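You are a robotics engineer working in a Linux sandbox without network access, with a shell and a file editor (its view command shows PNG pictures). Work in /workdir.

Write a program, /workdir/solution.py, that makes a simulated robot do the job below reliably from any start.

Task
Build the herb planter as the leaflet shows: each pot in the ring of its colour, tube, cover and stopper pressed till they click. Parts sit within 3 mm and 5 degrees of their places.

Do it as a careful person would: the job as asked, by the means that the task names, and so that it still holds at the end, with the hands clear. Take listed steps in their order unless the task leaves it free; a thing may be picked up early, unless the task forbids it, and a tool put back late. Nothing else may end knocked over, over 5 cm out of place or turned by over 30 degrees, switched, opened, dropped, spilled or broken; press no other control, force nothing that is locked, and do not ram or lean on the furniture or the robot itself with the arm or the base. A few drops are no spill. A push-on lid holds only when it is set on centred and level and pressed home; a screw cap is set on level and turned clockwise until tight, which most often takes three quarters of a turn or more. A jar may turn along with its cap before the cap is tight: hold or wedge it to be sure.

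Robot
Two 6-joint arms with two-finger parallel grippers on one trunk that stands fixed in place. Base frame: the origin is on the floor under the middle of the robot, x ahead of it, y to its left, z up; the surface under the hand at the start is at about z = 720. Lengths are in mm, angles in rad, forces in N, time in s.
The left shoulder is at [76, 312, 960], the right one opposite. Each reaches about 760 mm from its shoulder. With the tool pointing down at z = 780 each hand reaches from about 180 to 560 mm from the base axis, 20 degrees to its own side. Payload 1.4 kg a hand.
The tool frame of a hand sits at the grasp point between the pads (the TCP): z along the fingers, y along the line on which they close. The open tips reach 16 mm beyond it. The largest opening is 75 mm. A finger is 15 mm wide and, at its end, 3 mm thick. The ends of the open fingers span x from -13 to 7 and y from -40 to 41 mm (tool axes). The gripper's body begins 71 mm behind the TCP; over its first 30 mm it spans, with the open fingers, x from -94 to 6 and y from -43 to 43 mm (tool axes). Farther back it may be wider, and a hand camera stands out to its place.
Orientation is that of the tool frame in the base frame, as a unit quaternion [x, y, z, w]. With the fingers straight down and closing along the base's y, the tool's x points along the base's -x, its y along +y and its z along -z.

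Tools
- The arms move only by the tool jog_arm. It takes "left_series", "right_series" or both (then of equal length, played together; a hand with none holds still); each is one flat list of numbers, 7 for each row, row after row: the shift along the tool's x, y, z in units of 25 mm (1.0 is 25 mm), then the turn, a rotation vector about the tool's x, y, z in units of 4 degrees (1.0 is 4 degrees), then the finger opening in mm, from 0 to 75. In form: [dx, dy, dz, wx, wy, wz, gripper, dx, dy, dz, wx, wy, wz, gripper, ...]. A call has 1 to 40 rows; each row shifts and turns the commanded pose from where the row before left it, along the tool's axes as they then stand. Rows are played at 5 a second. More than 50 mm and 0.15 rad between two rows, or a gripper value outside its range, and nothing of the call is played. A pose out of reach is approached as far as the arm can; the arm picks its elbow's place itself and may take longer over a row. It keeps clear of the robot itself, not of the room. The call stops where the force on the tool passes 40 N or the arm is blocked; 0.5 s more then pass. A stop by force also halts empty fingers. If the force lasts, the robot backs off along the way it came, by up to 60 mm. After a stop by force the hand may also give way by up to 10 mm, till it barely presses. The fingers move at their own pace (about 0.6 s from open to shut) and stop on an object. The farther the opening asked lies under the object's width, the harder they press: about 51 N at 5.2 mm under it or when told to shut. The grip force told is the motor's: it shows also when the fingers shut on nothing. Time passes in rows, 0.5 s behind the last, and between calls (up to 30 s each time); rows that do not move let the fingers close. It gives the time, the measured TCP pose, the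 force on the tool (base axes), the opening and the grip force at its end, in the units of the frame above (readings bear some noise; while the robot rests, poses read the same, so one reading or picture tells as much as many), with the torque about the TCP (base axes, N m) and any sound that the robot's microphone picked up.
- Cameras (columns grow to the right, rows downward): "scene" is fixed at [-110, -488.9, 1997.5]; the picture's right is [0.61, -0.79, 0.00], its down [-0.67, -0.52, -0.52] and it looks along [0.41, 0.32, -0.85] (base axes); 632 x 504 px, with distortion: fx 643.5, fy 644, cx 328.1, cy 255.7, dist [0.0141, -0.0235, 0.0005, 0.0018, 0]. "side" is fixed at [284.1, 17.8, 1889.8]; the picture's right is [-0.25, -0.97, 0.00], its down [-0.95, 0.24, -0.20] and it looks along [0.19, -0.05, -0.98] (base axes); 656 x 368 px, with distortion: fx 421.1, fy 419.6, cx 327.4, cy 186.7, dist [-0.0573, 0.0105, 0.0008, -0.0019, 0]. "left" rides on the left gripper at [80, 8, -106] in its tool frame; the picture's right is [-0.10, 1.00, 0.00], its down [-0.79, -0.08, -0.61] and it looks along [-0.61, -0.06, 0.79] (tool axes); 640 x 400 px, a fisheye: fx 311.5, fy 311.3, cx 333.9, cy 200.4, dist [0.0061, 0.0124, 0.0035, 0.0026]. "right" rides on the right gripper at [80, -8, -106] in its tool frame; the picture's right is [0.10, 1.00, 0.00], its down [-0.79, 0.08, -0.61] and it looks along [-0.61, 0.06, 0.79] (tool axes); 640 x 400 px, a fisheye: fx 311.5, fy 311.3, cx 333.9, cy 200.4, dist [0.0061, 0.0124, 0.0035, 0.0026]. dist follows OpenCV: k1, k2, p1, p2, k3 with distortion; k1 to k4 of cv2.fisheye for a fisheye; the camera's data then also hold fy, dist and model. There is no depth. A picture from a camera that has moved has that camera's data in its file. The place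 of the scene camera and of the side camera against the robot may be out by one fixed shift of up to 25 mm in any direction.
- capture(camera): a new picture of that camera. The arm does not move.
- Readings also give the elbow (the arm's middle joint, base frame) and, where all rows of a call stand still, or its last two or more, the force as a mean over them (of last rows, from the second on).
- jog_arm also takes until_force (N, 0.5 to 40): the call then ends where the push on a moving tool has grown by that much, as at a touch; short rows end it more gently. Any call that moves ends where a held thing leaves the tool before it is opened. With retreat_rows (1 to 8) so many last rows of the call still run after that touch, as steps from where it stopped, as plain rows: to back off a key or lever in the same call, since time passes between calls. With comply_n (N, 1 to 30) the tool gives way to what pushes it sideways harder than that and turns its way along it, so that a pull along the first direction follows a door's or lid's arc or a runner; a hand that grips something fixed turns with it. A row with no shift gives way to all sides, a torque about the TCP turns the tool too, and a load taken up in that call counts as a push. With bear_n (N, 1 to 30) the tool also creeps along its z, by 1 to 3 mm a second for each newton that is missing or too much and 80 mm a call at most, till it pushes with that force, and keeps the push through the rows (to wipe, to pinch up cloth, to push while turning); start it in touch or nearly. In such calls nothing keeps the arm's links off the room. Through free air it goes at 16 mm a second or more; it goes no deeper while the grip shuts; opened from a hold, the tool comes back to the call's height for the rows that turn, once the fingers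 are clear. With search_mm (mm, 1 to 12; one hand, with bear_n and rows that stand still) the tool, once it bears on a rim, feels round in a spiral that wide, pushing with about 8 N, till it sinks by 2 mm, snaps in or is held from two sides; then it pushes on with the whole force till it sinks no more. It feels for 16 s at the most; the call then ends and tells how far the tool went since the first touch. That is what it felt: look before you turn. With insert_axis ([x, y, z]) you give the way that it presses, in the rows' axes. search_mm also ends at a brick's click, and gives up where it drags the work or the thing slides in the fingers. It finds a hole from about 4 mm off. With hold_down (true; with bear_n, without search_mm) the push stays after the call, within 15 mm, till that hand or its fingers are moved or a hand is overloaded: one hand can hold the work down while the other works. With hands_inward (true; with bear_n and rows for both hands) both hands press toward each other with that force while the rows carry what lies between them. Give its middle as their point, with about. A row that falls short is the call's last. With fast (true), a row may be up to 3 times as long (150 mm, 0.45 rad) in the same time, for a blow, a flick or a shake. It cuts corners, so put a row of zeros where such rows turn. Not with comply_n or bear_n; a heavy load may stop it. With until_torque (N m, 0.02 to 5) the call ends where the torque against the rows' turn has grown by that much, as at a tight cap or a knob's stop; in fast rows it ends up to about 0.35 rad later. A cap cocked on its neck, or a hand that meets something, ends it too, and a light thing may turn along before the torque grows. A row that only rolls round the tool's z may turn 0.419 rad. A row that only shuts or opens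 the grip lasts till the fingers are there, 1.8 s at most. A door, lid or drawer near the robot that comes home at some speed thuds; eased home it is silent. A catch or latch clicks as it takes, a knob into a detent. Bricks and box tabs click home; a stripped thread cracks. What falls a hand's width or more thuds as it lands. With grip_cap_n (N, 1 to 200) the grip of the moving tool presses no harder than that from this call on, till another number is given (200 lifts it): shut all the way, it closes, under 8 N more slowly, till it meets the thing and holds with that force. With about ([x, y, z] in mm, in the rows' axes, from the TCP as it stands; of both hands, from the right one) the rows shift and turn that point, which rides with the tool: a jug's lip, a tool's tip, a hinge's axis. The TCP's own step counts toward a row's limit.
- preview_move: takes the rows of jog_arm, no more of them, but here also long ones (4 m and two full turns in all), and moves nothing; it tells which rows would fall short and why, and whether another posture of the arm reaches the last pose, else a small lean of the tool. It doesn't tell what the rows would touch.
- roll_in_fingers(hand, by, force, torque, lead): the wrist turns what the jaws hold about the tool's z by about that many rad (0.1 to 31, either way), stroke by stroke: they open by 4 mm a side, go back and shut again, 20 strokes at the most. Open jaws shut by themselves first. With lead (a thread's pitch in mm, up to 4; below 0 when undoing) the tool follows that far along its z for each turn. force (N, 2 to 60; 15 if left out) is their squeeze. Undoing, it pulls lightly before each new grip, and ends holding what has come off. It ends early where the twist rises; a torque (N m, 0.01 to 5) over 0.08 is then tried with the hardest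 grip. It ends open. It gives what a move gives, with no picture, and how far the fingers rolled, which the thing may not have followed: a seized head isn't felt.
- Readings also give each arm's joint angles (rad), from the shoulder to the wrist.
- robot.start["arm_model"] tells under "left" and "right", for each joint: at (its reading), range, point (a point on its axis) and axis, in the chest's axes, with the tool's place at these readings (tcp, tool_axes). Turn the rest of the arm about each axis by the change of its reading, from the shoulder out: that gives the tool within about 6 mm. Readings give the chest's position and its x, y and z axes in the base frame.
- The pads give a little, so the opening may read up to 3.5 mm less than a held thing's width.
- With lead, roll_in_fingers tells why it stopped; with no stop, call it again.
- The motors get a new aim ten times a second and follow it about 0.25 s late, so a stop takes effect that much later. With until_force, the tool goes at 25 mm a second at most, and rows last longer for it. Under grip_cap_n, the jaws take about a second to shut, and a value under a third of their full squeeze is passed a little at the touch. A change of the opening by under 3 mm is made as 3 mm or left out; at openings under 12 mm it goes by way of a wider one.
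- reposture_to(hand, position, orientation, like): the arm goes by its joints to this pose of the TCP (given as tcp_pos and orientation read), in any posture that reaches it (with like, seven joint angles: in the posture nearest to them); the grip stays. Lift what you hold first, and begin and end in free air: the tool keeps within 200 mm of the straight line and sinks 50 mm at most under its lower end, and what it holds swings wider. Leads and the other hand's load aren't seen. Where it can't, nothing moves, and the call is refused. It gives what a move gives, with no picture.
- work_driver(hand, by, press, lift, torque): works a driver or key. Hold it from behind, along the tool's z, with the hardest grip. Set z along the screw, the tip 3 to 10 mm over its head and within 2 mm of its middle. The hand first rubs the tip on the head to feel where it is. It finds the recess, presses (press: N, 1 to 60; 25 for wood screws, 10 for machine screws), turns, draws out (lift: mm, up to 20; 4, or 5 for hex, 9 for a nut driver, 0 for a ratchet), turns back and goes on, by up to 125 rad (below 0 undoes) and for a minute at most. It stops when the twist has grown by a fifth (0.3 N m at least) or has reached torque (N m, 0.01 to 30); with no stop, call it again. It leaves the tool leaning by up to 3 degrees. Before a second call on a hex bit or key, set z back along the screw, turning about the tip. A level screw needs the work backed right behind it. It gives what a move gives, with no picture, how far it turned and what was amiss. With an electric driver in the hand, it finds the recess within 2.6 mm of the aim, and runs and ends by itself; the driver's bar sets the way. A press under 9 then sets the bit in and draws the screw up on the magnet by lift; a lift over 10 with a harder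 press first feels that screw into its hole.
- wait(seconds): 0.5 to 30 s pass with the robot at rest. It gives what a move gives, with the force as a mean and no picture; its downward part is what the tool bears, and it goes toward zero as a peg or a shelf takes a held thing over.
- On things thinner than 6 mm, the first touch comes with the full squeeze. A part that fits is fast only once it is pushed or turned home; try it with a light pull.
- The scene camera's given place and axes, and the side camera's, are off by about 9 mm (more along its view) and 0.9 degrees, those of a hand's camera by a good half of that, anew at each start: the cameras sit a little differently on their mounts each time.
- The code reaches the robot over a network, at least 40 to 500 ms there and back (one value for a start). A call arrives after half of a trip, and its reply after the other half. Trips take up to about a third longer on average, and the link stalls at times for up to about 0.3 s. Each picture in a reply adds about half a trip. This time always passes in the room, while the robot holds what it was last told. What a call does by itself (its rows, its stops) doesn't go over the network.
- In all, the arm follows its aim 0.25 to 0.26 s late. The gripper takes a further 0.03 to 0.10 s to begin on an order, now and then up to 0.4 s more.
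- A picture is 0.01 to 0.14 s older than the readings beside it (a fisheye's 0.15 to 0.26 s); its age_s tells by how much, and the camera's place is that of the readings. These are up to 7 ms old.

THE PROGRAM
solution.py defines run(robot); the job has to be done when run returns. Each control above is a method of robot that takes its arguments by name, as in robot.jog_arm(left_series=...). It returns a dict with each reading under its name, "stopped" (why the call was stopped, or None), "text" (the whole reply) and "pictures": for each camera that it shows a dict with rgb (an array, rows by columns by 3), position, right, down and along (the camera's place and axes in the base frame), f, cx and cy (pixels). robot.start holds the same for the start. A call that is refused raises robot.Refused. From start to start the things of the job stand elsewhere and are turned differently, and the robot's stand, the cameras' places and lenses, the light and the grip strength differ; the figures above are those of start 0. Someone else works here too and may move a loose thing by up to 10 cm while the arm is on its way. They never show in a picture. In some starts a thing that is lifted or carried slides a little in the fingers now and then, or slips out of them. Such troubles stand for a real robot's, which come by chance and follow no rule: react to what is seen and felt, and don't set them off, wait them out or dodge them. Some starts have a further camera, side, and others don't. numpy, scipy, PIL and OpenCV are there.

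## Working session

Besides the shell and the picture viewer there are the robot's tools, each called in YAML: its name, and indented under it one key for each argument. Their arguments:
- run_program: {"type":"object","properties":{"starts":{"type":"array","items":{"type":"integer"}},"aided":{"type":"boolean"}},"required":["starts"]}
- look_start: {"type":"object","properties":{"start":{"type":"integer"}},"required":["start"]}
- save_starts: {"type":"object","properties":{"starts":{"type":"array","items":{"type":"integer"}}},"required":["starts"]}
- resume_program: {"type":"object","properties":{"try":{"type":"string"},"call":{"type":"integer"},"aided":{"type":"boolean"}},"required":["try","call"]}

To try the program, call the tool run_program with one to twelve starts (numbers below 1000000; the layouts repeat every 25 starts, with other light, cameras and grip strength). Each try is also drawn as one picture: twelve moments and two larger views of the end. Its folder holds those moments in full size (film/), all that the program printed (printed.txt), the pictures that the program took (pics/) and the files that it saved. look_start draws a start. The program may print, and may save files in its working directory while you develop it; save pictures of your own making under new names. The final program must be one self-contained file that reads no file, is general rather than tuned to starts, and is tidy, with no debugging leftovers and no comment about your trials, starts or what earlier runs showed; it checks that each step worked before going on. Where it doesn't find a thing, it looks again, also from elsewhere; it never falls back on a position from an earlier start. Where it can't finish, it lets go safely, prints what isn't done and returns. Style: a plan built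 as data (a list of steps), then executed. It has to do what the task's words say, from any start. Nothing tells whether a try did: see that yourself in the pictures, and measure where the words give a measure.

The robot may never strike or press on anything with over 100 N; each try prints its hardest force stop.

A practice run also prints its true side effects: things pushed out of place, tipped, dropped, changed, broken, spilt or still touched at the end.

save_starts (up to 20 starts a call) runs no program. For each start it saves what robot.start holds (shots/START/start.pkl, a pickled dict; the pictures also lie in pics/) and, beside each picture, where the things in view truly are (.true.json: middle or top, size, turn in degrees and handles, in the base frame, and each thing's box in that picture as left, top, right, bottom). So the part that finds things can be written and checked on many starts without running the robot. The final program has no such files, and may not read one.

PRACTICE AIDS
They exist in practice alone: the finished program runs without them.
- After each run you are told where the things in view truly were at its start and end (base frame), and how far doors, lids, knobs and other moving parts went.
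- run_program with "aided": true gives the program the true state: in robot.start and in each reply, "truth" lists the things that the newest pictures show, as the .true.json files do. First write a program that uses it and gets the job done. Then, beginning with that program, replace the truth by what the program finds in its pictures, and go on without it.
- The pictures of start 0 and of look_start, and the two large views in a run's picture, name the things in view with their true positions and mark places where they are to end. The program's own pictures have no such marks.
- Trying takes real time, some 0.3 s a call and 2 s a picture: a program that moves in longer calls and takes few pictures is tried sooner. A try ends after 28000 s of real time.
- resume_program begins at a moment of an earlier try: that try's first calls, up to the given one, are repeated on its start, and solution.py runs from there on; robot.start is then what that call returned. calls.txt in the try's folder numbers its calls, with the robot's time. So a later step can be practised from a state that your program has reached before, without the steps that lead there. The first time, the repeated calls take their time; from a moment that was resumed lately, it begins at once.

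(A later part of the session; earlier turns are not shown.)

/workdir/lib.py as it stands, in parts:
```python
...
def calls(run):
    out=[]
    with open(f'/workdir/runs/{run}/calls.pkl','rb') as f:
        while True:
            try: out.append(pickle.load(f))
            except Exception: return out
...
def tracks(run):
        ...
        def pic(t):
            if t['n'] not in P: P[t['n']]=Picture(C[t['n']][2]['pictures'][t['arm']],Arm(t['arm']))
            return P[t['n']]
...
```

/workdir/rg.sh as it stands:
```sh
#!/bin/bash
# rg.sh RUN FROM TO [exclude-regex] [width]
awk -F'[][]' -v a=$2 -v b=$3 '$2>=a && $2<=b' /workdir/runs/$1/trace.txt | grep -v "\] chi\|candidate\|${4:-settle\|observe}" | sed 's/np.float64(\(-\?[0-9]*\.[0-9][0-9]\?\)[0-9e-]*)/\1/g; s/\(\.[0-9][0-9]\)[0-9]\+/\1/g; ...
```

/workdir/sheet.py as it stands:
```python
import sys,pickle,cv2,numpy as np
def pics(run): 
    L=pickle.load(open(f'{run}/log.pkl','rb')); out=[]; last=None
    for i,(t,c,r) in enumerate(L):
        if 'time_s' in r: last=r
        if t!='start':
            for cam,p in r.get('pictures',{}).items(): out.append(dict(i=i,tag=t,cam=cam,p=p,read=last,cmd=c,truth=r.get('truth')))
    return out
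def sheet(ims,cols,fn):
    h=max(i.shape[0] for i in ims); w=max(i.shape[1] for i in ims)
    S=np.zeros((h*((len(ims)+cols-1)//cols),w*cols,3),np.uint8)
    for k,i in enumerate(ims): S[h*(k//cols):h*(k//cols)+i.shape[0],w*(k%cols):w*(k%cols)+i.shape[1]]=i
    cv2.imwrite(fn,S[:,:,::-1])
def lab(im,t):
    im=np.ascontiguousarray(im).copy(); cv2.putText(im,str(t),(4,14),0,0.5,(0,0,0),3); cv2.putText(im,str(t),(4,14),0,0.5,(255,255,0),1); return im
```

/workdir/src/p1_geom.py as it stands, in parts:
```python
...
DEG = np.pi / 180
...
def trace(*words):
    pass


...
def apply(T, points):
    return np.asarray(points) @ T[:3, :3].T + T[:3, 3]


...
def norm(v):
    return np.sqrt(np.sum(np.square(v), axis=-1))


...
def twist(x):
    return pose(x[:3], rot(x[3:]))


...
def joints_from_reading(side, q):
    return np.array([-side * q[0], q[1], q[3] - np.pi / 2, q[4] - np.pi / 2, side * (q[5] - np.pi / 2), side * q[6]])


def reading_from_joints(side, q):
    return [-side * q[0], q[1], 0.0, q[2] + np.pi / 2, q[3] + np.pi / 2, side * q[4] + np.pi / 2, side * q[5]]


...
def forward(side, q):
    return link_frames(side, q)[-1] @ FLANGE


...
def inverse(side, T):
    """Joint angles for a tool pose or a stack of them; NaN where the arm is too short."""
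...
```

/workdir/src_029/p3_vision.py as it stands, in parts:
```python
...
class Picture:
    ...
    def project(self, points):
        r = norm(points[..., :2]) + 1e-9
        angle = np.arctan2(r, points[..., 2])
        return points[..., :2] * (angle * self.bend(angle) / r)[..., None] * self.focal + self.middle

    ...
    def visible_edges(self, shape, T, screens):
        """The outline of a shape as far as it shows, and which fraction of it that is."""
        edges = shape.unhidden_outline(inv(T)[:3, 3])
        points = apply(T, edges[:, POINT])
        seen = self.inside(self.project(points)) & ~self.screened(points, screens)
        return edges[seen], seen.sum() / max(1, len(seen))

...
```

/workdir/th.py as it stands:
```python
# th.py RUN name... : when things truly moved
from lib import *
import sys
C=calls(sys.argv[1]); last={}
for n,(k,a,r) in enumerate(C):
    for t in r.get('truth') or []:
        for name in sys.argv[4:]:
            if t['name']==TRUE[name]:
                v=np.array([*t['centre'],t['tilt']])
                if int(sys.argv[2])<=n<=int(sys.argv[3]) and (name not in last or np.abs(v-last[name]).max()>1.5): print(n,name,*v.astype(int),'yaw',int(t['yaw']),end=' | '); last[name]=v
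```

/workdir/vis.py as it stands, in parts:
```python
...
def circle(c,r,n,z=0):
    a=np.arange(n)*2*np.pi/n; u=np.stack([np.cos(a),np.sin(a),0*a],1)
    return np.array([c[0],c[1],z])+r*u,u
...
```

View /workdir/v/a.jpg

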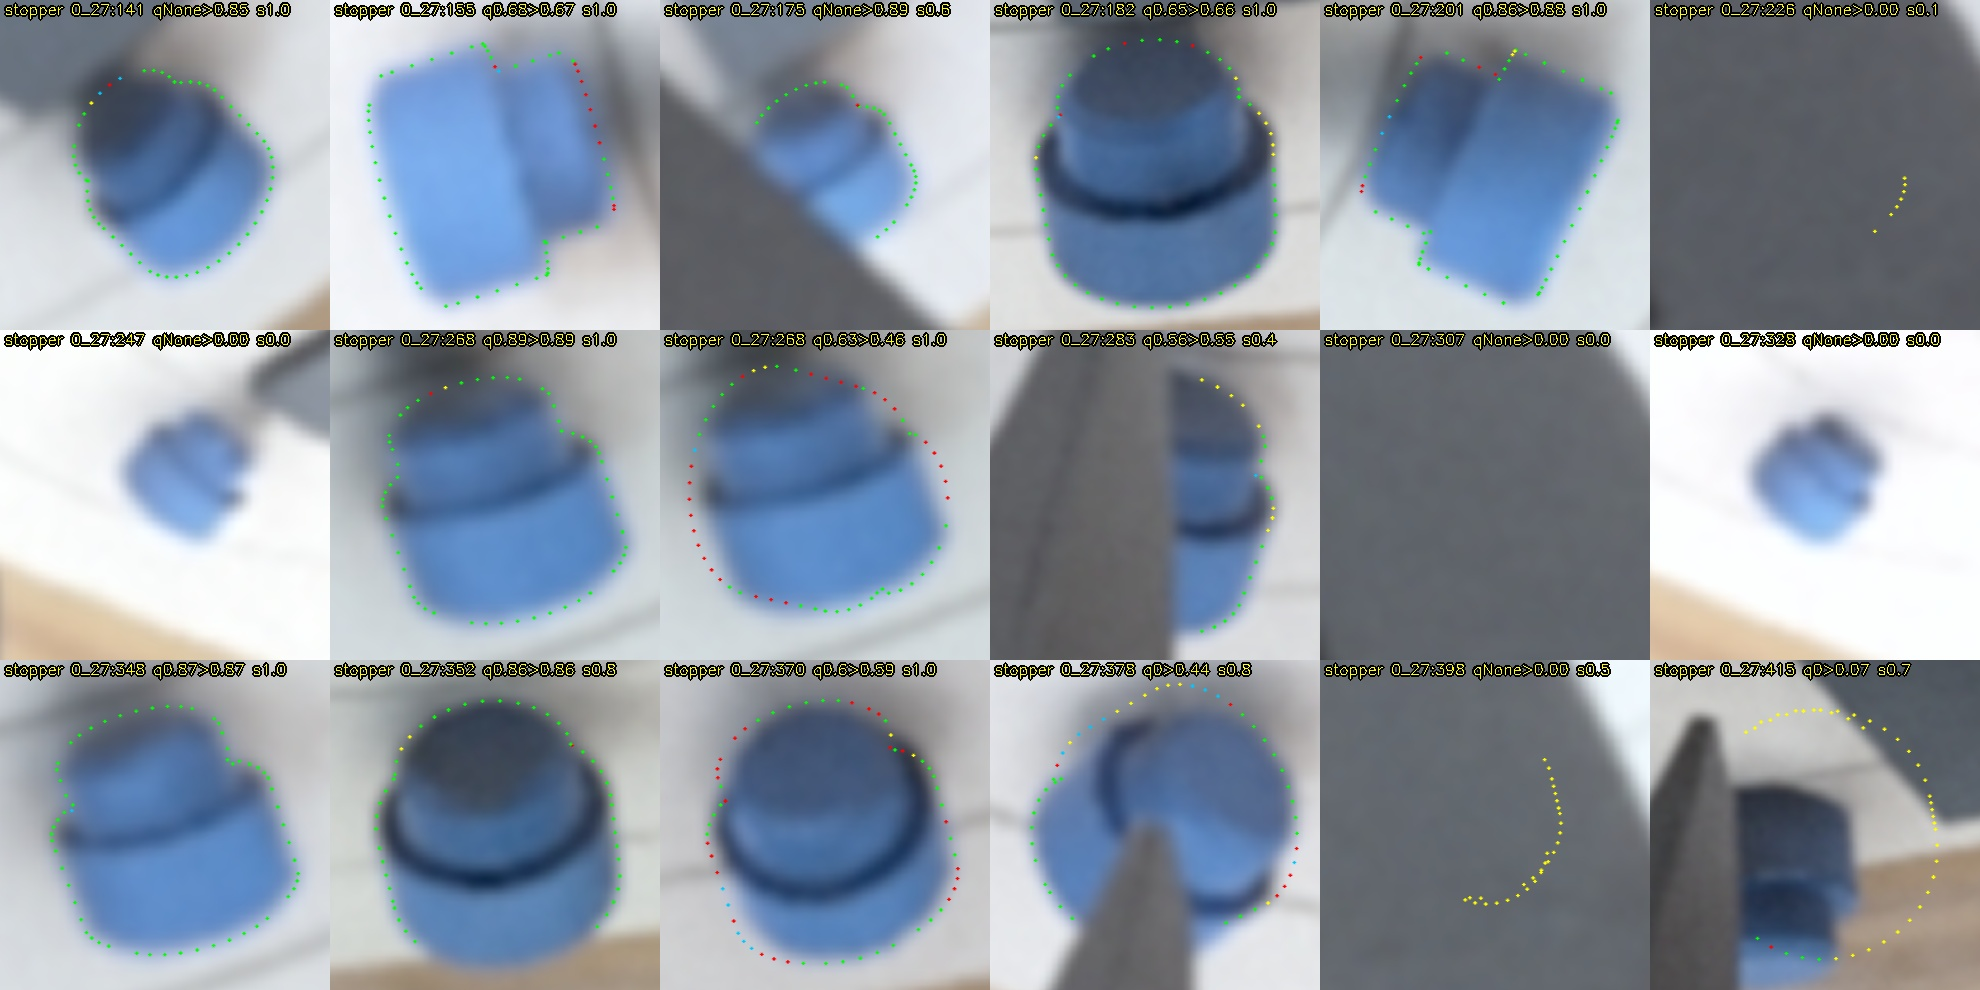

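```bash
cd /workdir && export OMP_NUM_THREADS=1 && bash rg.sh 030_start27 348 466 "candidate" 150 | head -70; cat > fv.py <<'EOF'
# fv.py RUN NAME n n n... : full pictures near calls with the expected outline of a body
from lib import *
import sys
run,name=sys.argv[1:3]; ns=[int(a) for a in sys.argv[3:]]; ims=[]
T=[t for t in tracks(run) if t['name']==name]
for n in ns:
    ts=[t for t in T if t['n']==n]
    t=ts[0]; pic=t.pic; P=t['T'] if t['q'] else t['ex']
    c=apply(P,t['shape'].centre); uv=pic.project(c); r=max(70,2.5*t['shape'].radius*311/norm(c)); size=480; k=size/2/r
    M=np.array([[k,0,size/2-k*uv[0]],[0,k,size/2-k*uv[1]]])
    im=cv2.warpAffine(np.clip(255*(pic.rgb/255)**.7,0,255).astype(np.uint8),M,(size,size),flags=cv2.INTER_CUBIC)
    e,_=pic.visible_edges(t['shape'],P,t['scr'])
    if len(e):
        for u,v in pic.trace(P,e)[0]@M[:,:2].T+M[:,2]: cv2.circle(im,(int(u*8),int(v*8)),9,(0,255,0),-1,cv2.LINE_AA,3)
    ims.append(lab(im,'%d q%s'%(n,t['q'] and round(float(t['q']),2))))
sheet(ims,min(4,len(ims)),'v/a.jpg')
EOF
python fv.py 030_start27 stopper 182 192 355 365 402 405 415 443 447 451 455 462
```

```text
[348] search stopper 1.40 [ 0.94 -0.02 0.34 601.3 172.27 724.87]
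[348] option left 1.2 [ 0.98 0. 0.21 -9.96 0. 11.35] None
[348] option left 0.69 [ 1. 0. -0. -10.5 0. 13.5] None
[348] option left -0.04 [ 0.98 0. 0.21 -12.4 0. 10.83] None
[348] option left -0.5 [ 1. 0. -0. -13. 0. 13.5] None
[348] fetch stopper left 1.19 18 [ -0.85 0.02 -0.53 0.02 1. -0. 0.53 -0.01 -0.85 608.62 172.11 738.08]
[352] observe left {'stopper': 0.86, 'orange pot': 0}
[355] observe left {'stopper': 0.64, 'orange pot': 0.8}
[358] settle left [ 0.26 3.51 -4.36 -7.19 -1.64 0.97] [ 41.82 -14.26 -0.21]
[360] settle left [ 0.14 3.39 -4.24 -7.31 -1.41 0.97] [ 41.96 -14.69 0.46]
[362] settle left [-0.26 2.93 -3.96 -4.21 -1.52 0.85] [ 28.36 -15.62 -0.2 ]
[364] settle left [-0.03 2.93 -4.13 -3.93 -2.04 0.85] [ 28.4 -15.08 0.2 ]
[365] observe left {'stopper': 0, 'orange pot': 0}
[365] TROUBLE press the stopper in the stopper is not between the fingers 
[370] observe left {'stopper': 0.6, 'orange pot': 0.81}
[374] observe left {'stopper': 0.55, 'orange pot': 0.81}
[378] observe left {'stopper': 0, 'orange pot': 0.68}
[378] search stopper 0.57 [ 0.99 -0.1 -0.03 620.98 170.2 731.68]
[398] search stopper 0.87 [ 0.99 -0.11 -0.05 620.15 169.38 731.55]
[398] option left 1.06 [ 0.81 0. 0.59 -7.61 0. 7.61] None
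[398] option left -0.18 [ 0.81 0. 0.59 -9.64 0. 6.15] None
[398] fetch stopper left 1.05 18 [ -0.83 0.09 -0.55 0.11 0.99 -0. 0.54 -0.06 -0.84 628.08 168.5 738.77]
[402] observe left {'stopper': 0.68, 'orange pot': 0.78}
[405] observe left {'stopper': 0.72, 'orange pot': 0}
[408] settle left [-0.23 2.45 -3.35 -1.85 -2.57 1.21] [ 15.65 -15.63 -1.91]
[410] settle left [-0.23 2.23 -3.06 -2.13 -2.57 1.21] [ 16.02 -15.78 -0.76]
[412] settle left [-0.23 2.11 -2.66 -2.65 -2.45 1.09] [ 16.27 -15.47 -0.92]
[414] settle left [-0.23 2.45 -3.46 -1.73 -2.4 1.09] [ 16.18 -15.38 -1.11]
[415] observe left {'stopper': 0}
[415] TROUBLE press the stopper in the stopper is not between the fingers 
[420] observe left {'stopper': 0, 'orange pot': 0.66}
[424] observe left {'stopper': None, 'deck': 0, 'orange pot': 0.92}
[428] observe left {'stopper': 0, 'orange pot': 0.81, 'purple pot': 0.9, 'yellow pot': 0.68}
[428] search stopper 0.58 [ 0.04 -0.01 -1. 660.84 152.53 741.82]
[430] TROUBLE press the stopper in the left arm was stopped on its way 
[435] observe left {'deck': 0.88, 'purple pot': 0.91, 'float': 0.97}
[439] observe left {'deck': 0.86}
[443] observe left {'stopper': 0.83}
[447] observe left {'stopper': 0.77, 'orange pot': 0.84, 'yellow pot': 0.74}
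[451] observe left {'stopper': 0.88, 'deck': 0.95, 'purple pot': 0.8}
[451] TROUBLE press the stopper in there is no way to grip the stopper 
[455] observe left {'stopper': 0.82}
[459] observe left {'stopper': 0.82, 'orange pot': 0.93}
[459] TROUBLE press the stopper in there is no way to grip the stopper 
[462] observe left {'stopper': 0.86, 'orange pot': 0.95}
[466] observe left {'stopper': 0.85}
[466] TROUBLE press the stopper in there is no way to grip the stopper 
```

View /workdir/v/a.jpg

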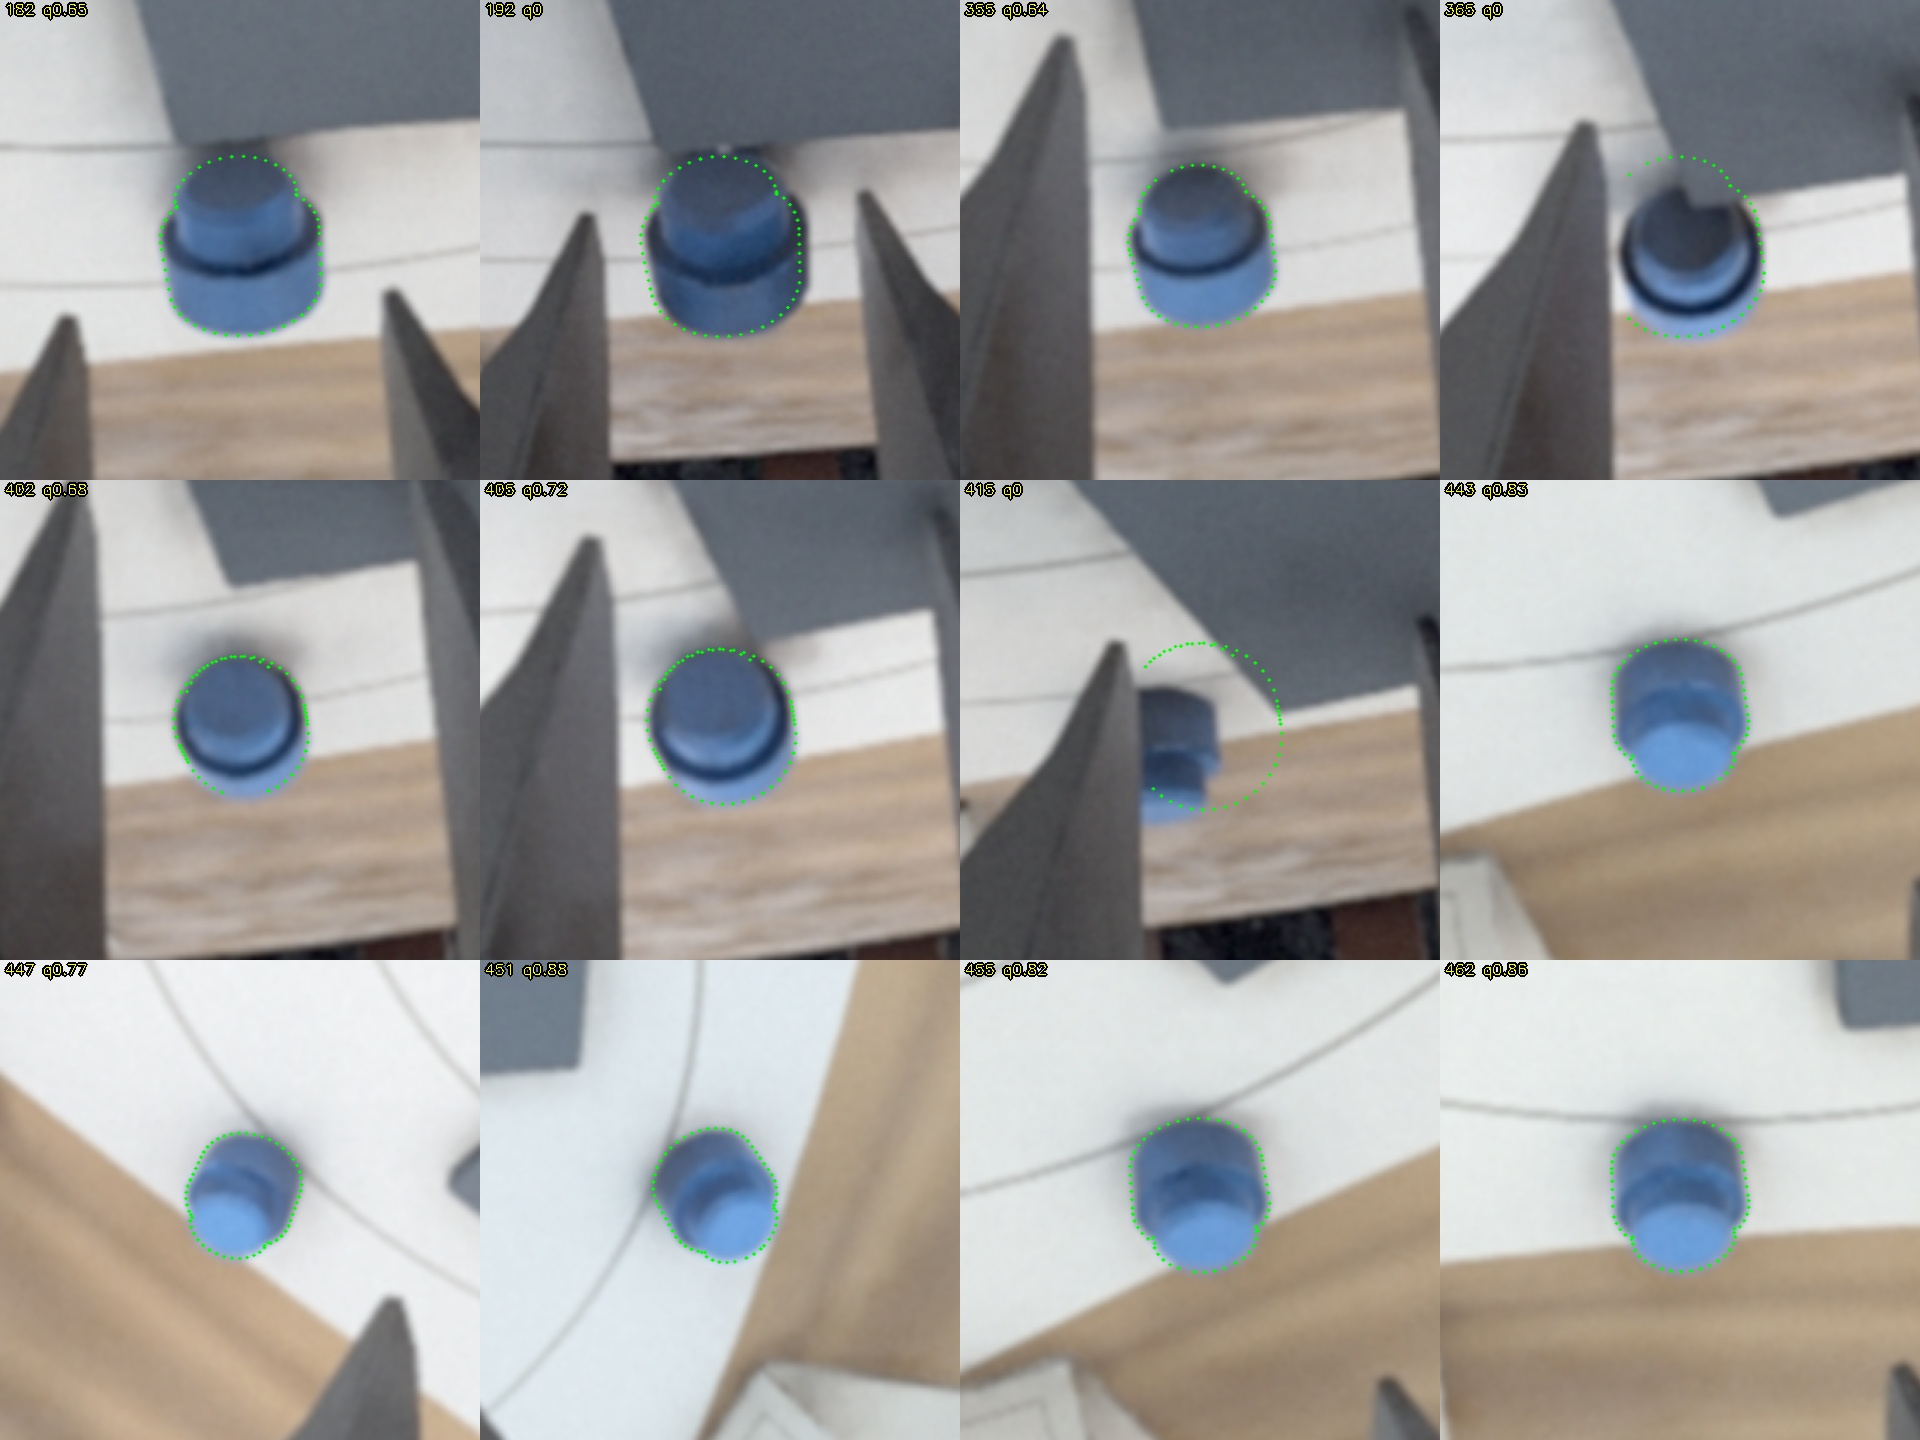

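```bash
cd /workdir && export OMP_NUM_THREADS=1 && bash rg.sh 030_start27 175 192 "candidate" 150; python - <<'EOF'
from lib import *
C=calls('030_start27')
for n in list(range(176,192))+list(range(349,366))+list(range(399,409))+[429,430]:
    k,a,r=C[n]
    if 'time_s' in r: print(n,k,np.round(r['left_tcp_pos']),np.round(r['left_force']),np.round(r['left_elbow']),np.round(r['left_joint angles'],2),r['stopped'], 'reach' in r['text'])
EOF
python - <<'EOF'
import cv2,numpy as np
ims=[cv2.imread(f'/workdir/shots/{s}/pics/000_scene.png') for s in (2,1,3,4,5,6)]
ims=[cv2.resize(i,(632,504)) for i in ims]
cv2.imwrite('/workdir/v/b.jpg',np.vstack([np.hstack(ims[:3]),np.hstack(ims[3:])]))
EOF
```

```text
[175] search stopper 0.76 [ 0.93 -0.03 0.36 604.07 170.89 724.39]
[175] option left 1.17 [ 0.98 0. 0.21 -9.96 0. 11.35] None
[175] option left 0.67 [ 1. 0. -0. -10.5 0. 13.5] None
[175] option left -0.07 [ 0.98 0. 0.21 -12.4 0. 10.83] None
[175] option left -0.52 [ 1. 0. -0. -13. 0. 13.5] None
[175] fetch stopper left 1.16 18 [ -0.84 0.02 -0.54 0.03 1. -0. 0.54 -0.01 -0.84 611.12 170.69 737.74]
[179] observe left {'stopper': 0.77, 'orange pot': 0.79}
[182] observe left {'stopper': 0.65, 'orange pot': 0.72}
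[185] settle left [-0.15 0.36 -0.03 -0.11 0.12 0.2 ] [-0.88 -1.51 -2.99]
[187] settle left [ 0.02 0.25 0.66 -0.34 -0.17 0.31] [-3.41 -0.19 -5.38]
[189] settle left [-0.09 0.02 -0.14 0.06 -0.17 0.31] [ 0.48 -2.49 0.67]
[191] settle left [-0.15 -0.04 0.09 -0.11 0.35 0.08] [ 0.23 -1.27 0.36]
[192] observe left {'stopper': 0, 'orange pot': 0.71}
[192] TROUBLE press the stopper in the stopper is not between the fingers 
176 jog_arm [584. 157. 786.] [-3.  1.  0.] [ 274.  240. 1130.] [0.27 0.87 0.   1.44 0.24 1.63 0.16] None False
177 wait [588. 155. 788.] [-3.  1.  1.] [ 274.  240. 1130.] [0.27 0.87 0.   1.44 0.22 1.63 0.16] None False
178 wait [588. 155. 788.] [-3.  1.  1.] [ 274.  240. 1130.] [0.27 0.87 0.   1.44 0.22 1.63 0.16] None False
180 jog_arm [605. 154. 774.] [-5.  2.  1.] [ 287.  238. 1113.] [0.27 0.95 0.   1.35 0.21 1.63 0.17] None False
181 wait [605. 154. 774.] [-4.  1.  1.] [ 287.  238. 1113.] [0.27 0.95 0.   1.35 0.21 1.63 0.17] None False
183 jog_arm [616. 158. 757.] [-5.  1.  1.] [ 297.  238. 1098.] [0.26 1.02 0.   1.29 0.2  1.63 0.17] None False
184 jog_arm [622. 155. 752.] [-4.  1.  2.] [ 301.  236. 1091.] [0.26 1.05 0.   1.25 0.2  1.64 0.16] None False
185 wait [622. 156. 752.] [-5.  2.  1.] [ 301.  237. 1091.] [0.26 1.05 0.   1.25 0.2  1.63 0.16] None False
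186 jog_arm [624. 154. 755.] [-2.  0.  1.] [ 301.  236. 1091.] [0.26 1.05 0.   1.24 0.2  1.64 0.16] None False
187 wait [624. 154. 755.] [-2.  0.  0.] [ 301.  236. 1090.] [0.26 1.05 0.   1.24 0.2  1.64 0.16] None False
188 jog_arm [621. 156. 749.] [-4.  1.  0.] [ 302.  236. 1090.] [0.26 1.06 0.   1.25 0.19 1.64 0.16] None False
189 wait [621. 156. 749.] [-5.  1.  1.] [ 302.  236. 1089.] [0.26 1.06 0.   1.25 0.19 1.64 0.16] None False
190 jog_arm [620. 155. 749.] [-6.  0.  2.] [ 302.  236. 1089.] [0.26 1.06 0.   1.25 0.2  1.63 0.17] None False
191 wait [621. 155. 749.] [-4.  0.  1.] [ 302.  236. 1089.] [0.26 1.06 0.   1.25 0.2  1.63 0.17] None False
349 jog_arm [538. 168. 750.] [-1. -1.  8.] [ 279.  239. 1124.] [0.27 0.9  0.   1.48 0.35 1.62 0.15] None False
350 wait [539. 168. 750.] [-2. -1.  7.] [ 279.  239. 1124.] [0.27 0.9  0.   1.48 0.35 1.62 0.16] None False
351 wait [539. 168. 750.] [-1. -1.  6.] [ 279.  239. 1124.] [0.27 0.9  0.   1.48 0.35 1.62 0.16] None False
353 jog_arm [558. 170. 748.] [-8.  0. 10.] [ 286.  239. 1114.] [0.26 0.95 0.   1.4  0.35 1.63 0.16] None False
354 wait [558. 170. 748.] [-9. -0. 12.] [ 287.  239. 1114.] [0.26 0.95 0.   1.4  0.35 1.63 0.16] None False
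356 jog_arm [577. 169. 747.] [-7.  1. 16.] [ 293.  238. 1105.] [0.26 0.99 0.   1.34 0.33 1.65 0.15] None False
357 jog_arm [578. 169. 746.] [-10.  -0.  20.] [ 294.  237. 1102.] [0.26 1.   0.   1.32 0.35 1.66 0.14] None False
358 wait [578. 169. 746.] [-10.  -1.  20.] [ 294.  237. 1102.] [0.26 1.   0.   1.32 0.35 1.66 0.14] None False
359 jog_arm [578. 170. 746.] [-10.  -1.  21.] [ 294.  237. 1102.] [0.26 1.   0.   1.32 0.35 1.66 0.14] None False
360 wait [578. 170. 746.] [-10.   0.  21.] [ 295.  238. 1102.] [0.26 1.   0.   1.31 0.35 1.65 0.14] None False
361 jog_arm [591. 170. 747.] [-8.  0. 19.] [ 296.  239. 1100.] [0.26 1.01 0.   1.31 0.3  1.65 0.14] None False
362 wait [591. 170. 747.] [-9.  0. 19.] [ 296.  239. 1100.] [0.25 1.01 0.   1.31 0.3  1.65 0.14] None False
363 jog_arm [591. 170. 746.] [-9.  1. 21.] [ 296.  238. 1100.] [0.26 1.01 0.   1.31 0.29 1.66 0.14] None False
364 wait [591. 170. 746.] [-10.  -0.  20.] [ 296.  238. 1100.] [0.26 1.01 0.   1.31 0.29 1.66 0.14] None False
399 jog_arm [556. 172. 750.] [-1.  0. 13.] [ 287.  243. 1115.] [0.25 0.94 0.   1.4  0.36 1.57 0.06] None False
400 wait [556. 172. 750.] [-2.  0. 12.] [ 287.  243. 1115.] [0.25 0.94 0.   1.41 0.35 1.57 0.06] None False
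401 wait [557. 172. 750.] [-1. -2. 12.] [ 286.  243. 1115.] [0.25 0.94 0.   1.41 0.35 1.57 0.06] None False
403 jog_arm [580. 173. 748.] [-8.  1. 16.] [ 293.  241. 1105.] [0.25 0.99 0.   1.34 0.32 1.61 0.06] None False
404 wait [580. 173. 748.] [-10.   1.  15.] [ 293.  241. 1105.] [0.25 0.99 0.   1.34 0.32 1.62 0.06] None False
406 jog_arm [606. 168. 748.] [-7.  2. 16.] [ 300.  240. 1095.] [0.25 1.03 0.   1.28 0.26 1.61 0.06] None False
407 jog_arm [620. 168. 748.] [-9.  1. 18.] [ 303.  240. 1089.] [0.24 1.06 0.   1.24 0.22 1.63 0.06] None False
408 wait [620. 168. 748.] [-11.  -0.  18.] [ 303.  240. 1089.] [0.24 1.06 0.   1.24 0.22 1.63 0.06] None False
429 jog_arm [464. 237. 933.] [ 1.  0. -2.] [ 231.  261. 1174.] [ 0.22  0.63  0.    1.18  1.48  1.49 -1.91] None True
430 reposture_to [465. 237. 932.] [ 1. -1.  0.] [ 231.  261. 1173.] [ 0.22  0.63  0.    1.18  1.47  1.49 -1.91] None False
```

View /workdir/v/b.jpg

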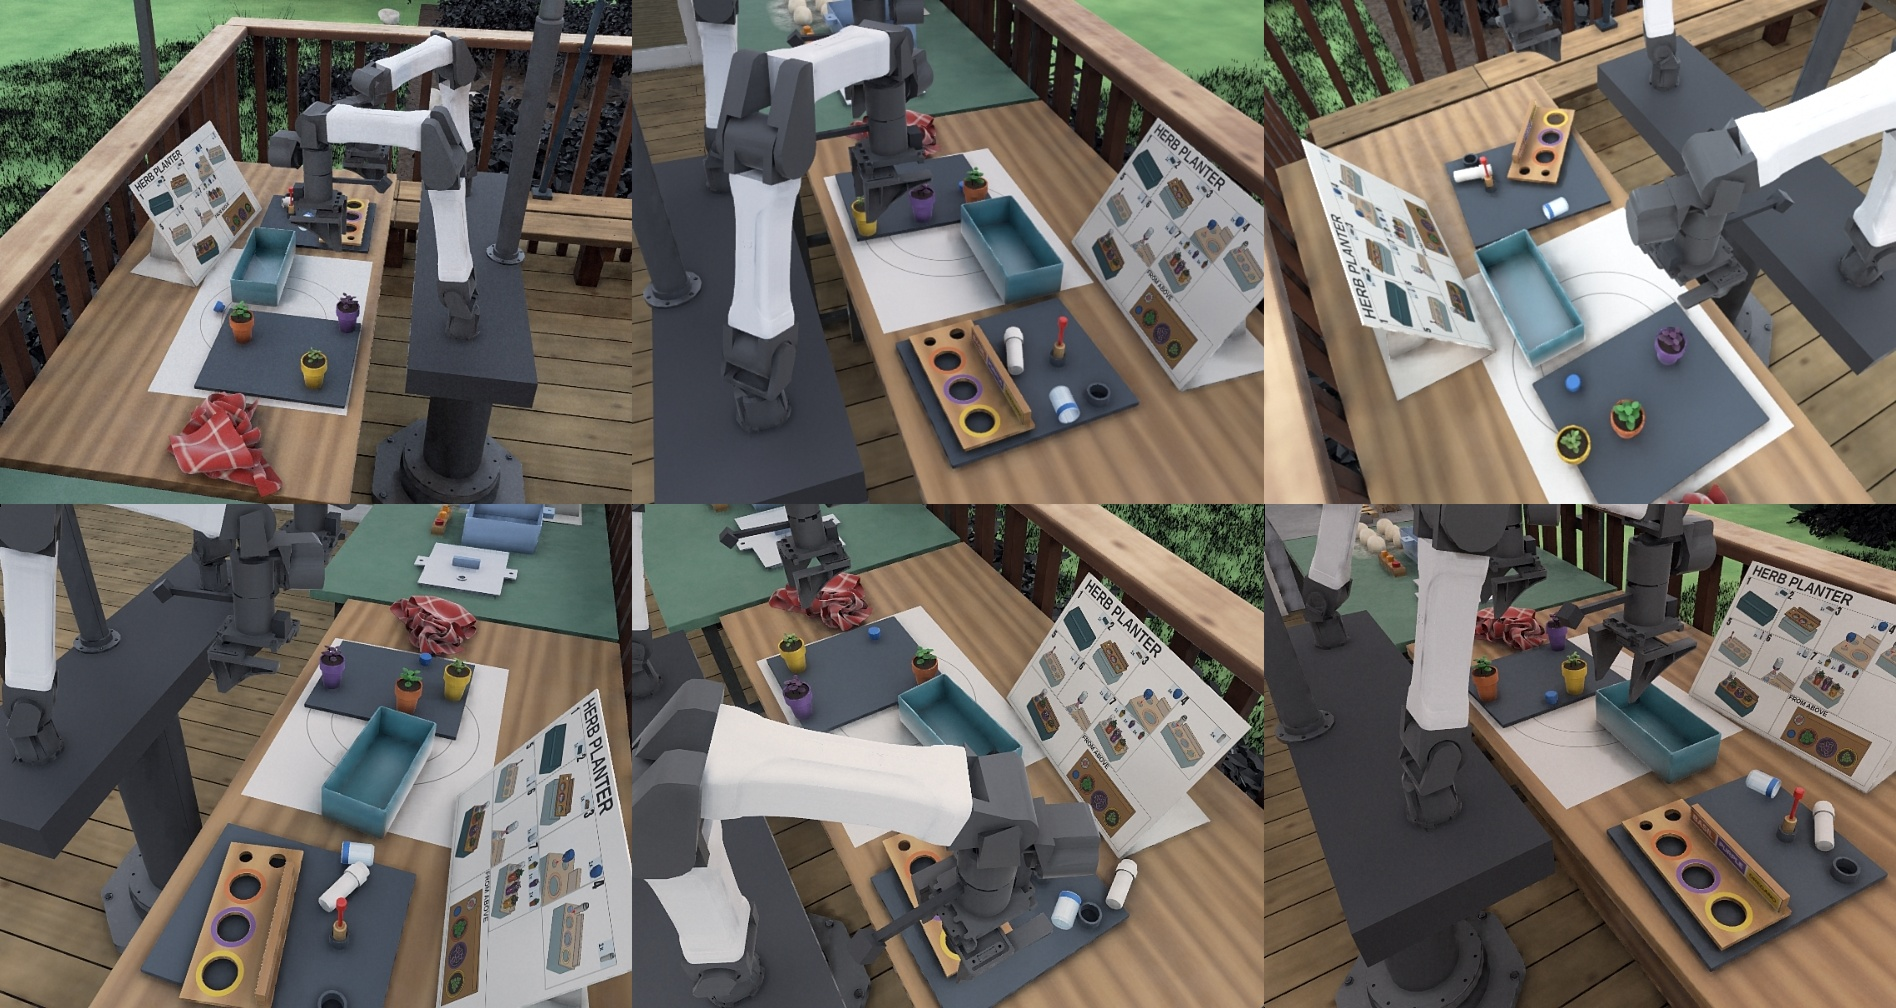

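```bash
cd /workdir && export OMP_NUM_THREADS=1 && cat rec.py && python - <<'EOF'
from lib import *
C=calls('030_start27')
for n in list(range(196,212))+list(range(266,275)):
    k,a,r=C[n]
    if 'time_s' in r:
        print(n,k,{x:(np.round(y,2) if not x.endswith('series') else len(y)//7) for x,y in a.items()},np.round(r['left_tcp_pos']),np.round(r['left_force']),np.round(r['left_joint angles'],2),r['stopped'])
        if r['stopped'] or 'reach' in r['text'] or k=='reposture_to': print('    ',r['text'][:500].replace('\n',' / '))
EOF
```

```text
import pickle as _pk, traceback as _tb
np.set_printoptions(precision=2,suppress=True,linewidth=200)
class Rec:
    def __init__(s,r):
        s._r=r; s.start=r.start; s.Refused=r.Refused; s._f=open('calls.pkl','wb'); _pk.dump(('start',{},r.start),s._f); s._f.flush(); s.n=0; s.truth={t['name']:t for t in r.start.get('truth',[])}
    def __getattr__(s,k):
        def f(**a):
            s.n+=1
            r=getattr(s._r,k)(**a); _pk.dump((k,a,r),s._f); s._f.flush()
            s.truth.update({t['name']:t for t in r.get('truth') or []})
            return r
        return f
_tf=None
def trace(*w):
    global _tf
    if _tf is None: _tf=open('trace.txt','w',buffering=1)
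    print('[%d]'%(Rec.me.n if hasattr(Rec,'me') else 0),*w,file=_tf)
_i=Rec.__init__
def _init(s,r): _i(s,r); Rec.me=s
Rec.__init__=_init
_pi=Picture.__init__
def _pinit(s,d,arm): _pi(s,d,arm); s.n=Rec.me.n
Picture.__init__=_pinit
_tk=Scene.track; _kf=None
def _track(sc,pic,body):
    global _kf
    if _kf is None: _kf=open('tracks.pkl','wb')
    sc.follow(pic.arm,pic.joints); ex,H=sc.relative(pic.arm.camera,body); S=H@sc.P@H.T+spread(.5,.3,pose(body.shape.centre))+body.freedom(1)
    names={id(PALM):'PALM',id(CAMERA_MOUNT):'CAMERA_MOUNT',id(FINGERS[1]):'F1',id(FINGERS[-1]):'F-1',id(FOREARM):'FOREARM',id(WRIST):'WRIST',**{id(b.shape):b.name for b in sc.bodies.values()}}
    scr=[(names.get(id(s)),T,m) for s,T,m in sc.screens(pic,body)]
    q=_tk(sc,pic,body)
    if pic.n==Rec.me.n: _pk.dump(dict(n=pic.n,name=body.name,ex=ex,S=S,scr=scr,q=q,T=sc.relative(pic.arm.camera,body)[0],parent=getattr(body.parent,'name',None),arm=pic.arm.name),_kf); _kf.flush()
    return q
Scene.track=_track
_TRUE={'planter':'teal planter','deck':'planter deck','orange pot':'basil pot','purple pot':'purple basil pot','yellow pot':'oregano pot','float':'level float','tube':'gauge tube','cover':'gauge cover','stopper':'filler stopper'}
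_tr=trace
def trace(*w):
    if w[0]=='released' and Rec.me.truth:
        w+=tuple(' T:%s %s y%d t%d'%(n,t['centre'],t['yaw'],t['tilt']) for n in (w[1],PARTS[w[1]].host) for t in [Rec.me.truth.get(_TRUE[n])] if t)
    _tr(*w)
196 wait {'seconds': np.float64(0.6)} [585. 157. 829.] [-2. -0. -2.] [ 0.25  0.88  0.    1.21  0.54  1.5  -0.05] None
198 jog_arm {'left_series': 8} [621. 193. 832.] [-6.  0.  1.] [ 0.13  1.23  0.    0.5   1.13  1.13 -1.14] None
199 wait {'seconds': np.float64(0.6)} [611. 193. 825.] [-6.  0.  0.] [ 0.13  1.25  0.    0.48  1.18  1.12 -1.18] None
200 wait {'seconds': np.float64(0.6)} [612. 193. 826.] [-5.  0.  0.] [ 0.13  1.25  0.    0.48  1.18  1.12 -1.18] None
202 jog_arm {'left_series': 16} [568. 131. 779.] [-31.  13.  -5.] [0.35 1.29 0.   0.56 1.17 1.89 1.04] None
203 wait {'seconds': np.float64(0.6)} [553. 139. 756.] [ 5. -3. -0.] [0.35 1.33 0.   0.56 1.2  1.9  1.06] stopped (left hand): the arm was blocked; the commanded pose is now the measured one
     time_s: 339.7 / left_tcp_pos: [552.9, 138.7, 756.3] / left_orientation: [-0.348, 0.923, 0.108, 0.124] / left_force: [5.1, -2.7, -0.2] / left_mean force: [-33.27, 14.76, -3.35] / left_torque: [-0.01, 0.02, -0.01] / left_gripper_width: 45.0 / left_grip_force: 0.0 / left_joint angles: [0.349, 1.333, 0.0, 0.562, 1.197, 1.897, 1.063] / left_elbow: [319.9, 205.0, 1022.0] / right_tcp_pos: [252.1, -426.6, 963.7] / right_orientation: [0.187, 0.982, -0.005, 0.004] / right_force: [0.8, 0.4, -0.4] / right_mean force: [1.33, -0.26, 0
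204 wait {'seconds': np.float64(0.6)} [555. 138. 757.] [ 6. -3. -1.] [0.35 1.33 0.   0.57 1.18 1.9  1.06] None
205 wait {'seconds': np.float64(0.6)} [553. 139. 755.] [ 6. -3. -0.] [0.35 1.33 0.   0.58 1.18 1.9  1.06] None
207 jog_arm {'left_series': 12} [296. 299. 935.] [2. 0. 1.] [0.01 0.32 0.   1.73 1.39 1.58 0.01] None
208 wait {'seconds': np.float64(0.6)} [292. 298. 934.] [ 3. -0.  1.] [ 0.01  0.32  0.    1.74  1.39  1.57 -0.02] None
209 wait {'seconds': np.float64(0.6)} [292. 298. 934.] [3. 0. 0.] [ 0.01  0.32  0.    1.74  1.39  1.57 -0.02] None
211 jog_arm {'left_series': 11} [404. 215. 880.] [-4.  1. -1.] [ 0.32  0.56  0.    1.51  1.19  1.5  -1.09] None
266 wait {'seconds': np.float64(0.6)} [509.  52. 923.] [-4.  2. -2.] [ 0.47  0.6   0.    1.33  0.64  1.45 -0.07] None
267 wait {'seconds': np.float64(0.6)} [510.  52. 923.] [-4.  2. -0.] [ 0.47  0.6   0.    1.33  0.64  1.45 -0.07] None
269 jog_arm {'left_series': 7} [543. 169. 751.] [-2. -0.  7.] [0.26 0.92 0.   1.42 0.39 1.59 0.13] None
270 wait {'seconds': np.float64(0.6)} [543. 169. 751.] [-2. -1.  9.] [0.26 0.92 0.   1.43 0.39 1.59 0.13] None
272 jog_arm {'left_series': 8} [553. 168. 749.] [-7.  1. 13.] [0.26 0.97 0.   1.34 0.44 1.59 0.13] None
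273 wait {'seconds': np.float64(0.6)} [553. 168. 749.] [-9.  2. 13.] [0.26 0.97 0.   1.34 0.44 1.59 0.13] None
```

```bash
cd /workdir && export OMP_NUM_THREADS=1 && python - <<'EOF'
from lib import *
C=calls('030_start27')
# integrate the commanded pose from the start
T=forward(1,joints_from_reading(1,C[0][2]['left_joint angles']))
for n,(k,a,r) in enumerate(C[:204]):
    if k=='reposture_to' and a['hand']=='left': T=forward(1,joints_from_reading(1,a['like'])); print('resync',n)
    if k=='jog_arm' and 'left_series' in a:
        for row in np.reshape(a['left_series'],(-1,7)):
            T=T@twist(row[:6]*np.repeat([25,4*DEG],3))
            if n in (198,202): print(n,T[:3,3].round(),np.round(reading_from_joints(1,inverse(1,T)),2))
print(C[202][2]['text'][:1500])
for t in C[201][2].get('truth') or []: print(t['name'],t['centre'])
EOF
python th.py 030_start27 0 500 "orange pot" "purple pot" "yellow pot" "pot board" planter; echo
grep -l "blocked" runs/*/trace.txt | wc -l; grep -h "heard/stopped.*stopped" runs/02[5-9]*/trace.txt runs/030*/trace.txt | sed 's/^\[[0-9]*\] //' | cut -c1-150 | sort | uniq -c | sort -rn | head -20
```

```text
198 [594. 163. 841.] [ 0.23  0.91  0.    1.1   0.63  1.44 -0.2 ]
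198 [598. 168. 837.] [ 0.21  0.96  0.    1.02  0.71  1.39 -0.34]
198 [601. 173. 835.] [ 0.2   1.01  0.    0.93  0.79  1.34 -0.48]
198 [604. 178. 832.] [ 0.18  1.06  0.    0.84  0.87  1.29 -0.62]
198 [607. 183. 829.] [ 0.17  1.11  0.    0.75  0.94  1.25 -0.76]
198 [609. 186. 826.] [ 0.15  1.16  0.    0.66  1.02  1.2  -0.9 ]
198 [611. 189. 824.] [ 0.14  1.21  0.    0.57  1.1   1.15 -1.05]
198 [612. 192. 822.] [ 0.12  1.26  0.    0.48  1.17  1.1  -1.19]
202 [606. 191. 820.] [ 0.14  1.26  0.    0.48  1.18  1.15 -1.05]
202 [602. 188. 819.] [ 0.15  1.26  0.    0.47  1.18  1.2  -0.91]
202 [597. 186. 818.] [ 0.17  1.27  0.    0.46  1.18  1.25 -0.76]
202 [593. 182. 818.] [ 0.18  1.27  0.    0.46  1.18  1.3  -0.62]
202 [589. 178. 817.] [ 0.2   1.27  0.    0.45  1.18  1.35 -0.48]
202 [586. 174. 817.] [ 0.21  1.28  0.    0.44  1.18  1.4  -0.34]
202 [584. 169. 817.] [ 0.23  1.28  0.    0.43  1.18  1.45 -0.2 ]
202 [583. 163. 817.] [ 0.24  1.28  0.    0.43  1.19  1.51 -0.06]
202 [582. 158. 817.] [0.26 1.29 0.   0.42 1.19 1.56 0.08]
202 [582. 152. 817.] [0.27 1.29 0.   0.41 1.19 1.61 0.23]
202 [583. 146. 817.] [0.28 1.29 0.   0.4  1.19 1.66 0.37]
202 [585. 140. 818.] [0.3  1.3  0.   0.4  1.19 1.71 0.51]
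202 [588. 134. 818.] [0.31 1.3  0.   0.39 1.19 1.76 0.65]
202 [591. 129. 819.] [0.33 1.3  0.   0.38 1.19 1.81 0.79]
202 [595. 124. 820.] [0.34 1.31 0.   0.37 1.19 1.86 0.93]
202 [600. 119. 821.] [0.36 1.31 0.   0.37 1.2  1.91 1.07]
time_s: 338.8
left_tcp_pos: [567.9, 131.2, 779.0]
left_orientation: [-0.342, 0.924, 0.08, 0.149]
left_force: [-31.4, 12.9, -5.3]
left_torque: [-0.04, -0.02, 0.01]
left_gripper_width: 45.0
left_grip_force: 0.0
left_joint angles: [0.349, 1.292, 0.0, 0.557, 1.166, 1.887, 1.04]
left_elbow: [317.1, 205.9, 1033.1]
right_tcp_pos: [251.9, -426.8, 963.8]
right_orientation: [0.188, 0.982, -0.005, 0.004]
right_force: [0.1, 0.7, 0.8]
right_torque: [0.01, -0.02, 0.01]
right_gripper_width: 33.5
right_grip_force: 0.1
right_joint angles: [-0.546, -0.005, 0.0, 1.892, 1.241, 1.578, -0.168]
right_elbow: [76.1, -310.1, 1224.0]
left joints allow a turn about the tool's z of: [0.0, -0.873]
chest position: [0.0, -0.1, 960.1]
chest axes: [[1.0, 0.0, 0.0], [0.0, 1.0, 0.0], [0.0, 0.0, 1.0]]
teal planter [398.0, -5.0, 755.0]
planter deck [398.0, -5.0, 803.0]
basil pot [536.0, 255.0, 778.0]
purple basil pot [307.0, 180.0, 777.0]
oregano pot [353.0, 371.0, 776.0]
level float [532.0, -299.0, 779.0]
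gauge tube [530.0, -368.0, 745.0]
gauge cover [483.0, -251.0, 747.0]
filler stopper [619.0, 156.0, 733.0]
herb pot board [439.0, 286.0, 725.0]
planter parts board [452.0, -290.0, 734.0]
red towel [499.0, 552.0, 742.0]
planter leaflet [762.0, -150.0, 853.0]
0 planter 544 -7 755 0 yaw -90 | 0 orange pot 536 255 778 0 yaw 154 | 0 purple pot 307 180 777 0 yaw -100 | 0 yellow pot 353 371 776 0 yaw -174 | 0 pot board 439 286 725 0 yaw -91 | 68 planter 398 -5 755 0 yaw -89 | 272 orange pot 544 254 778 0 yaw 155 | 272 purple pot 316 173 777 0 yaw -98 | 272 yellow pot 358 365 776 0 yaw -173 | 272 pot board 445 283 725 0 yaw -90 | 275 orange pot 517 265 778 0 yaw 147 | 275 purple pot 281 215 777 0 yaw -106 | 275 yellow pot 348 400 776 0 yaw 180 | 275 pot board 423 306 725 0 yaw -97 | 353 orange pot 533 266 778 0 yaw 150 | 353 purple pot 299 206 777 0 yaw -104 | 353 yellow pot 358 393 776 0 yaw -178 | 353 pot board 438 303 725 0 yaw -95 | 356 orange pot 550 264 778 0 yaw 153 | 356 purple pot 319 193 777 0 yaw -101 | 356 yellow pot 370 383 776 0 yaw -175 | 356 pot board 453 297 725 0 yaw -92 | 361 orange pot 562 263 778 0 yaw 155 | 361 purple pot 334 184 777 0 yaw -99 | 361 yellow pot 377 376 776 0 yaw -173 | 361 pot board 464 293 725 0 yaw -90 | 366 orange pot 535 273 778 0 yaw 152 | 366 purple pot 303 204 777 0 yaw -102 | 366 yellow pot 355 394 776 0 yaw -176 | 366 pot board 438 307 725 0 yaw -93 | 403 orange pot 555 271 778 0 yaw 155 | 403 purple pot 327 190 777 0 yaw -98 | 403 yellow pot 369 382 776 0 yaw -173 | 403 pot board 456 300 725 0 yaw -90 | 406 orange pot 579 264 778 0 yaw 158 | 406 purple pot 355 172 777 0 yaw -95 | 406 yellow pot 388 366 776 0 yaw -170 | 406 pot board 479 288 725 0 yaw -87 | 
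4
      4 heard/stopped None stopped in row 7 (right hand): the held thing left the tool; the commanded pose is now the measured one
      3 heard/stopped None stopped in row 7 (left hand): the held thing left the tool; the commanded pose is now the measured one
      1 heard/stopped thud, thud, thud, thud stopped in row 6 (left hand): the held thing left the tool; the commanded pose is now the measured one
      1 heard/stopped None stopped in row 9 (left hand): the arm was blocked; the commanded pose is now the measured one
      1 heard/stopped None stopped in row 8 (right hand): the arm was blocked; the commanded pose is now the measured one
      1 heard/stopped None stopped in row 6 (right hand): the held thing left the tool; the commanded pose is now the measured one
      1 heard/stopped None stopped in row 6 (left hand): the held thing left the tool; the commanded pose is now the measured one
      1 heard/stopped None stopped in row 3 (left hand): the held thing left the tool; the commanded pose is now the measured one
      1 heard/stopped None stopped (left hand): the arm was blocked; the commanded pose is now the measured one
```

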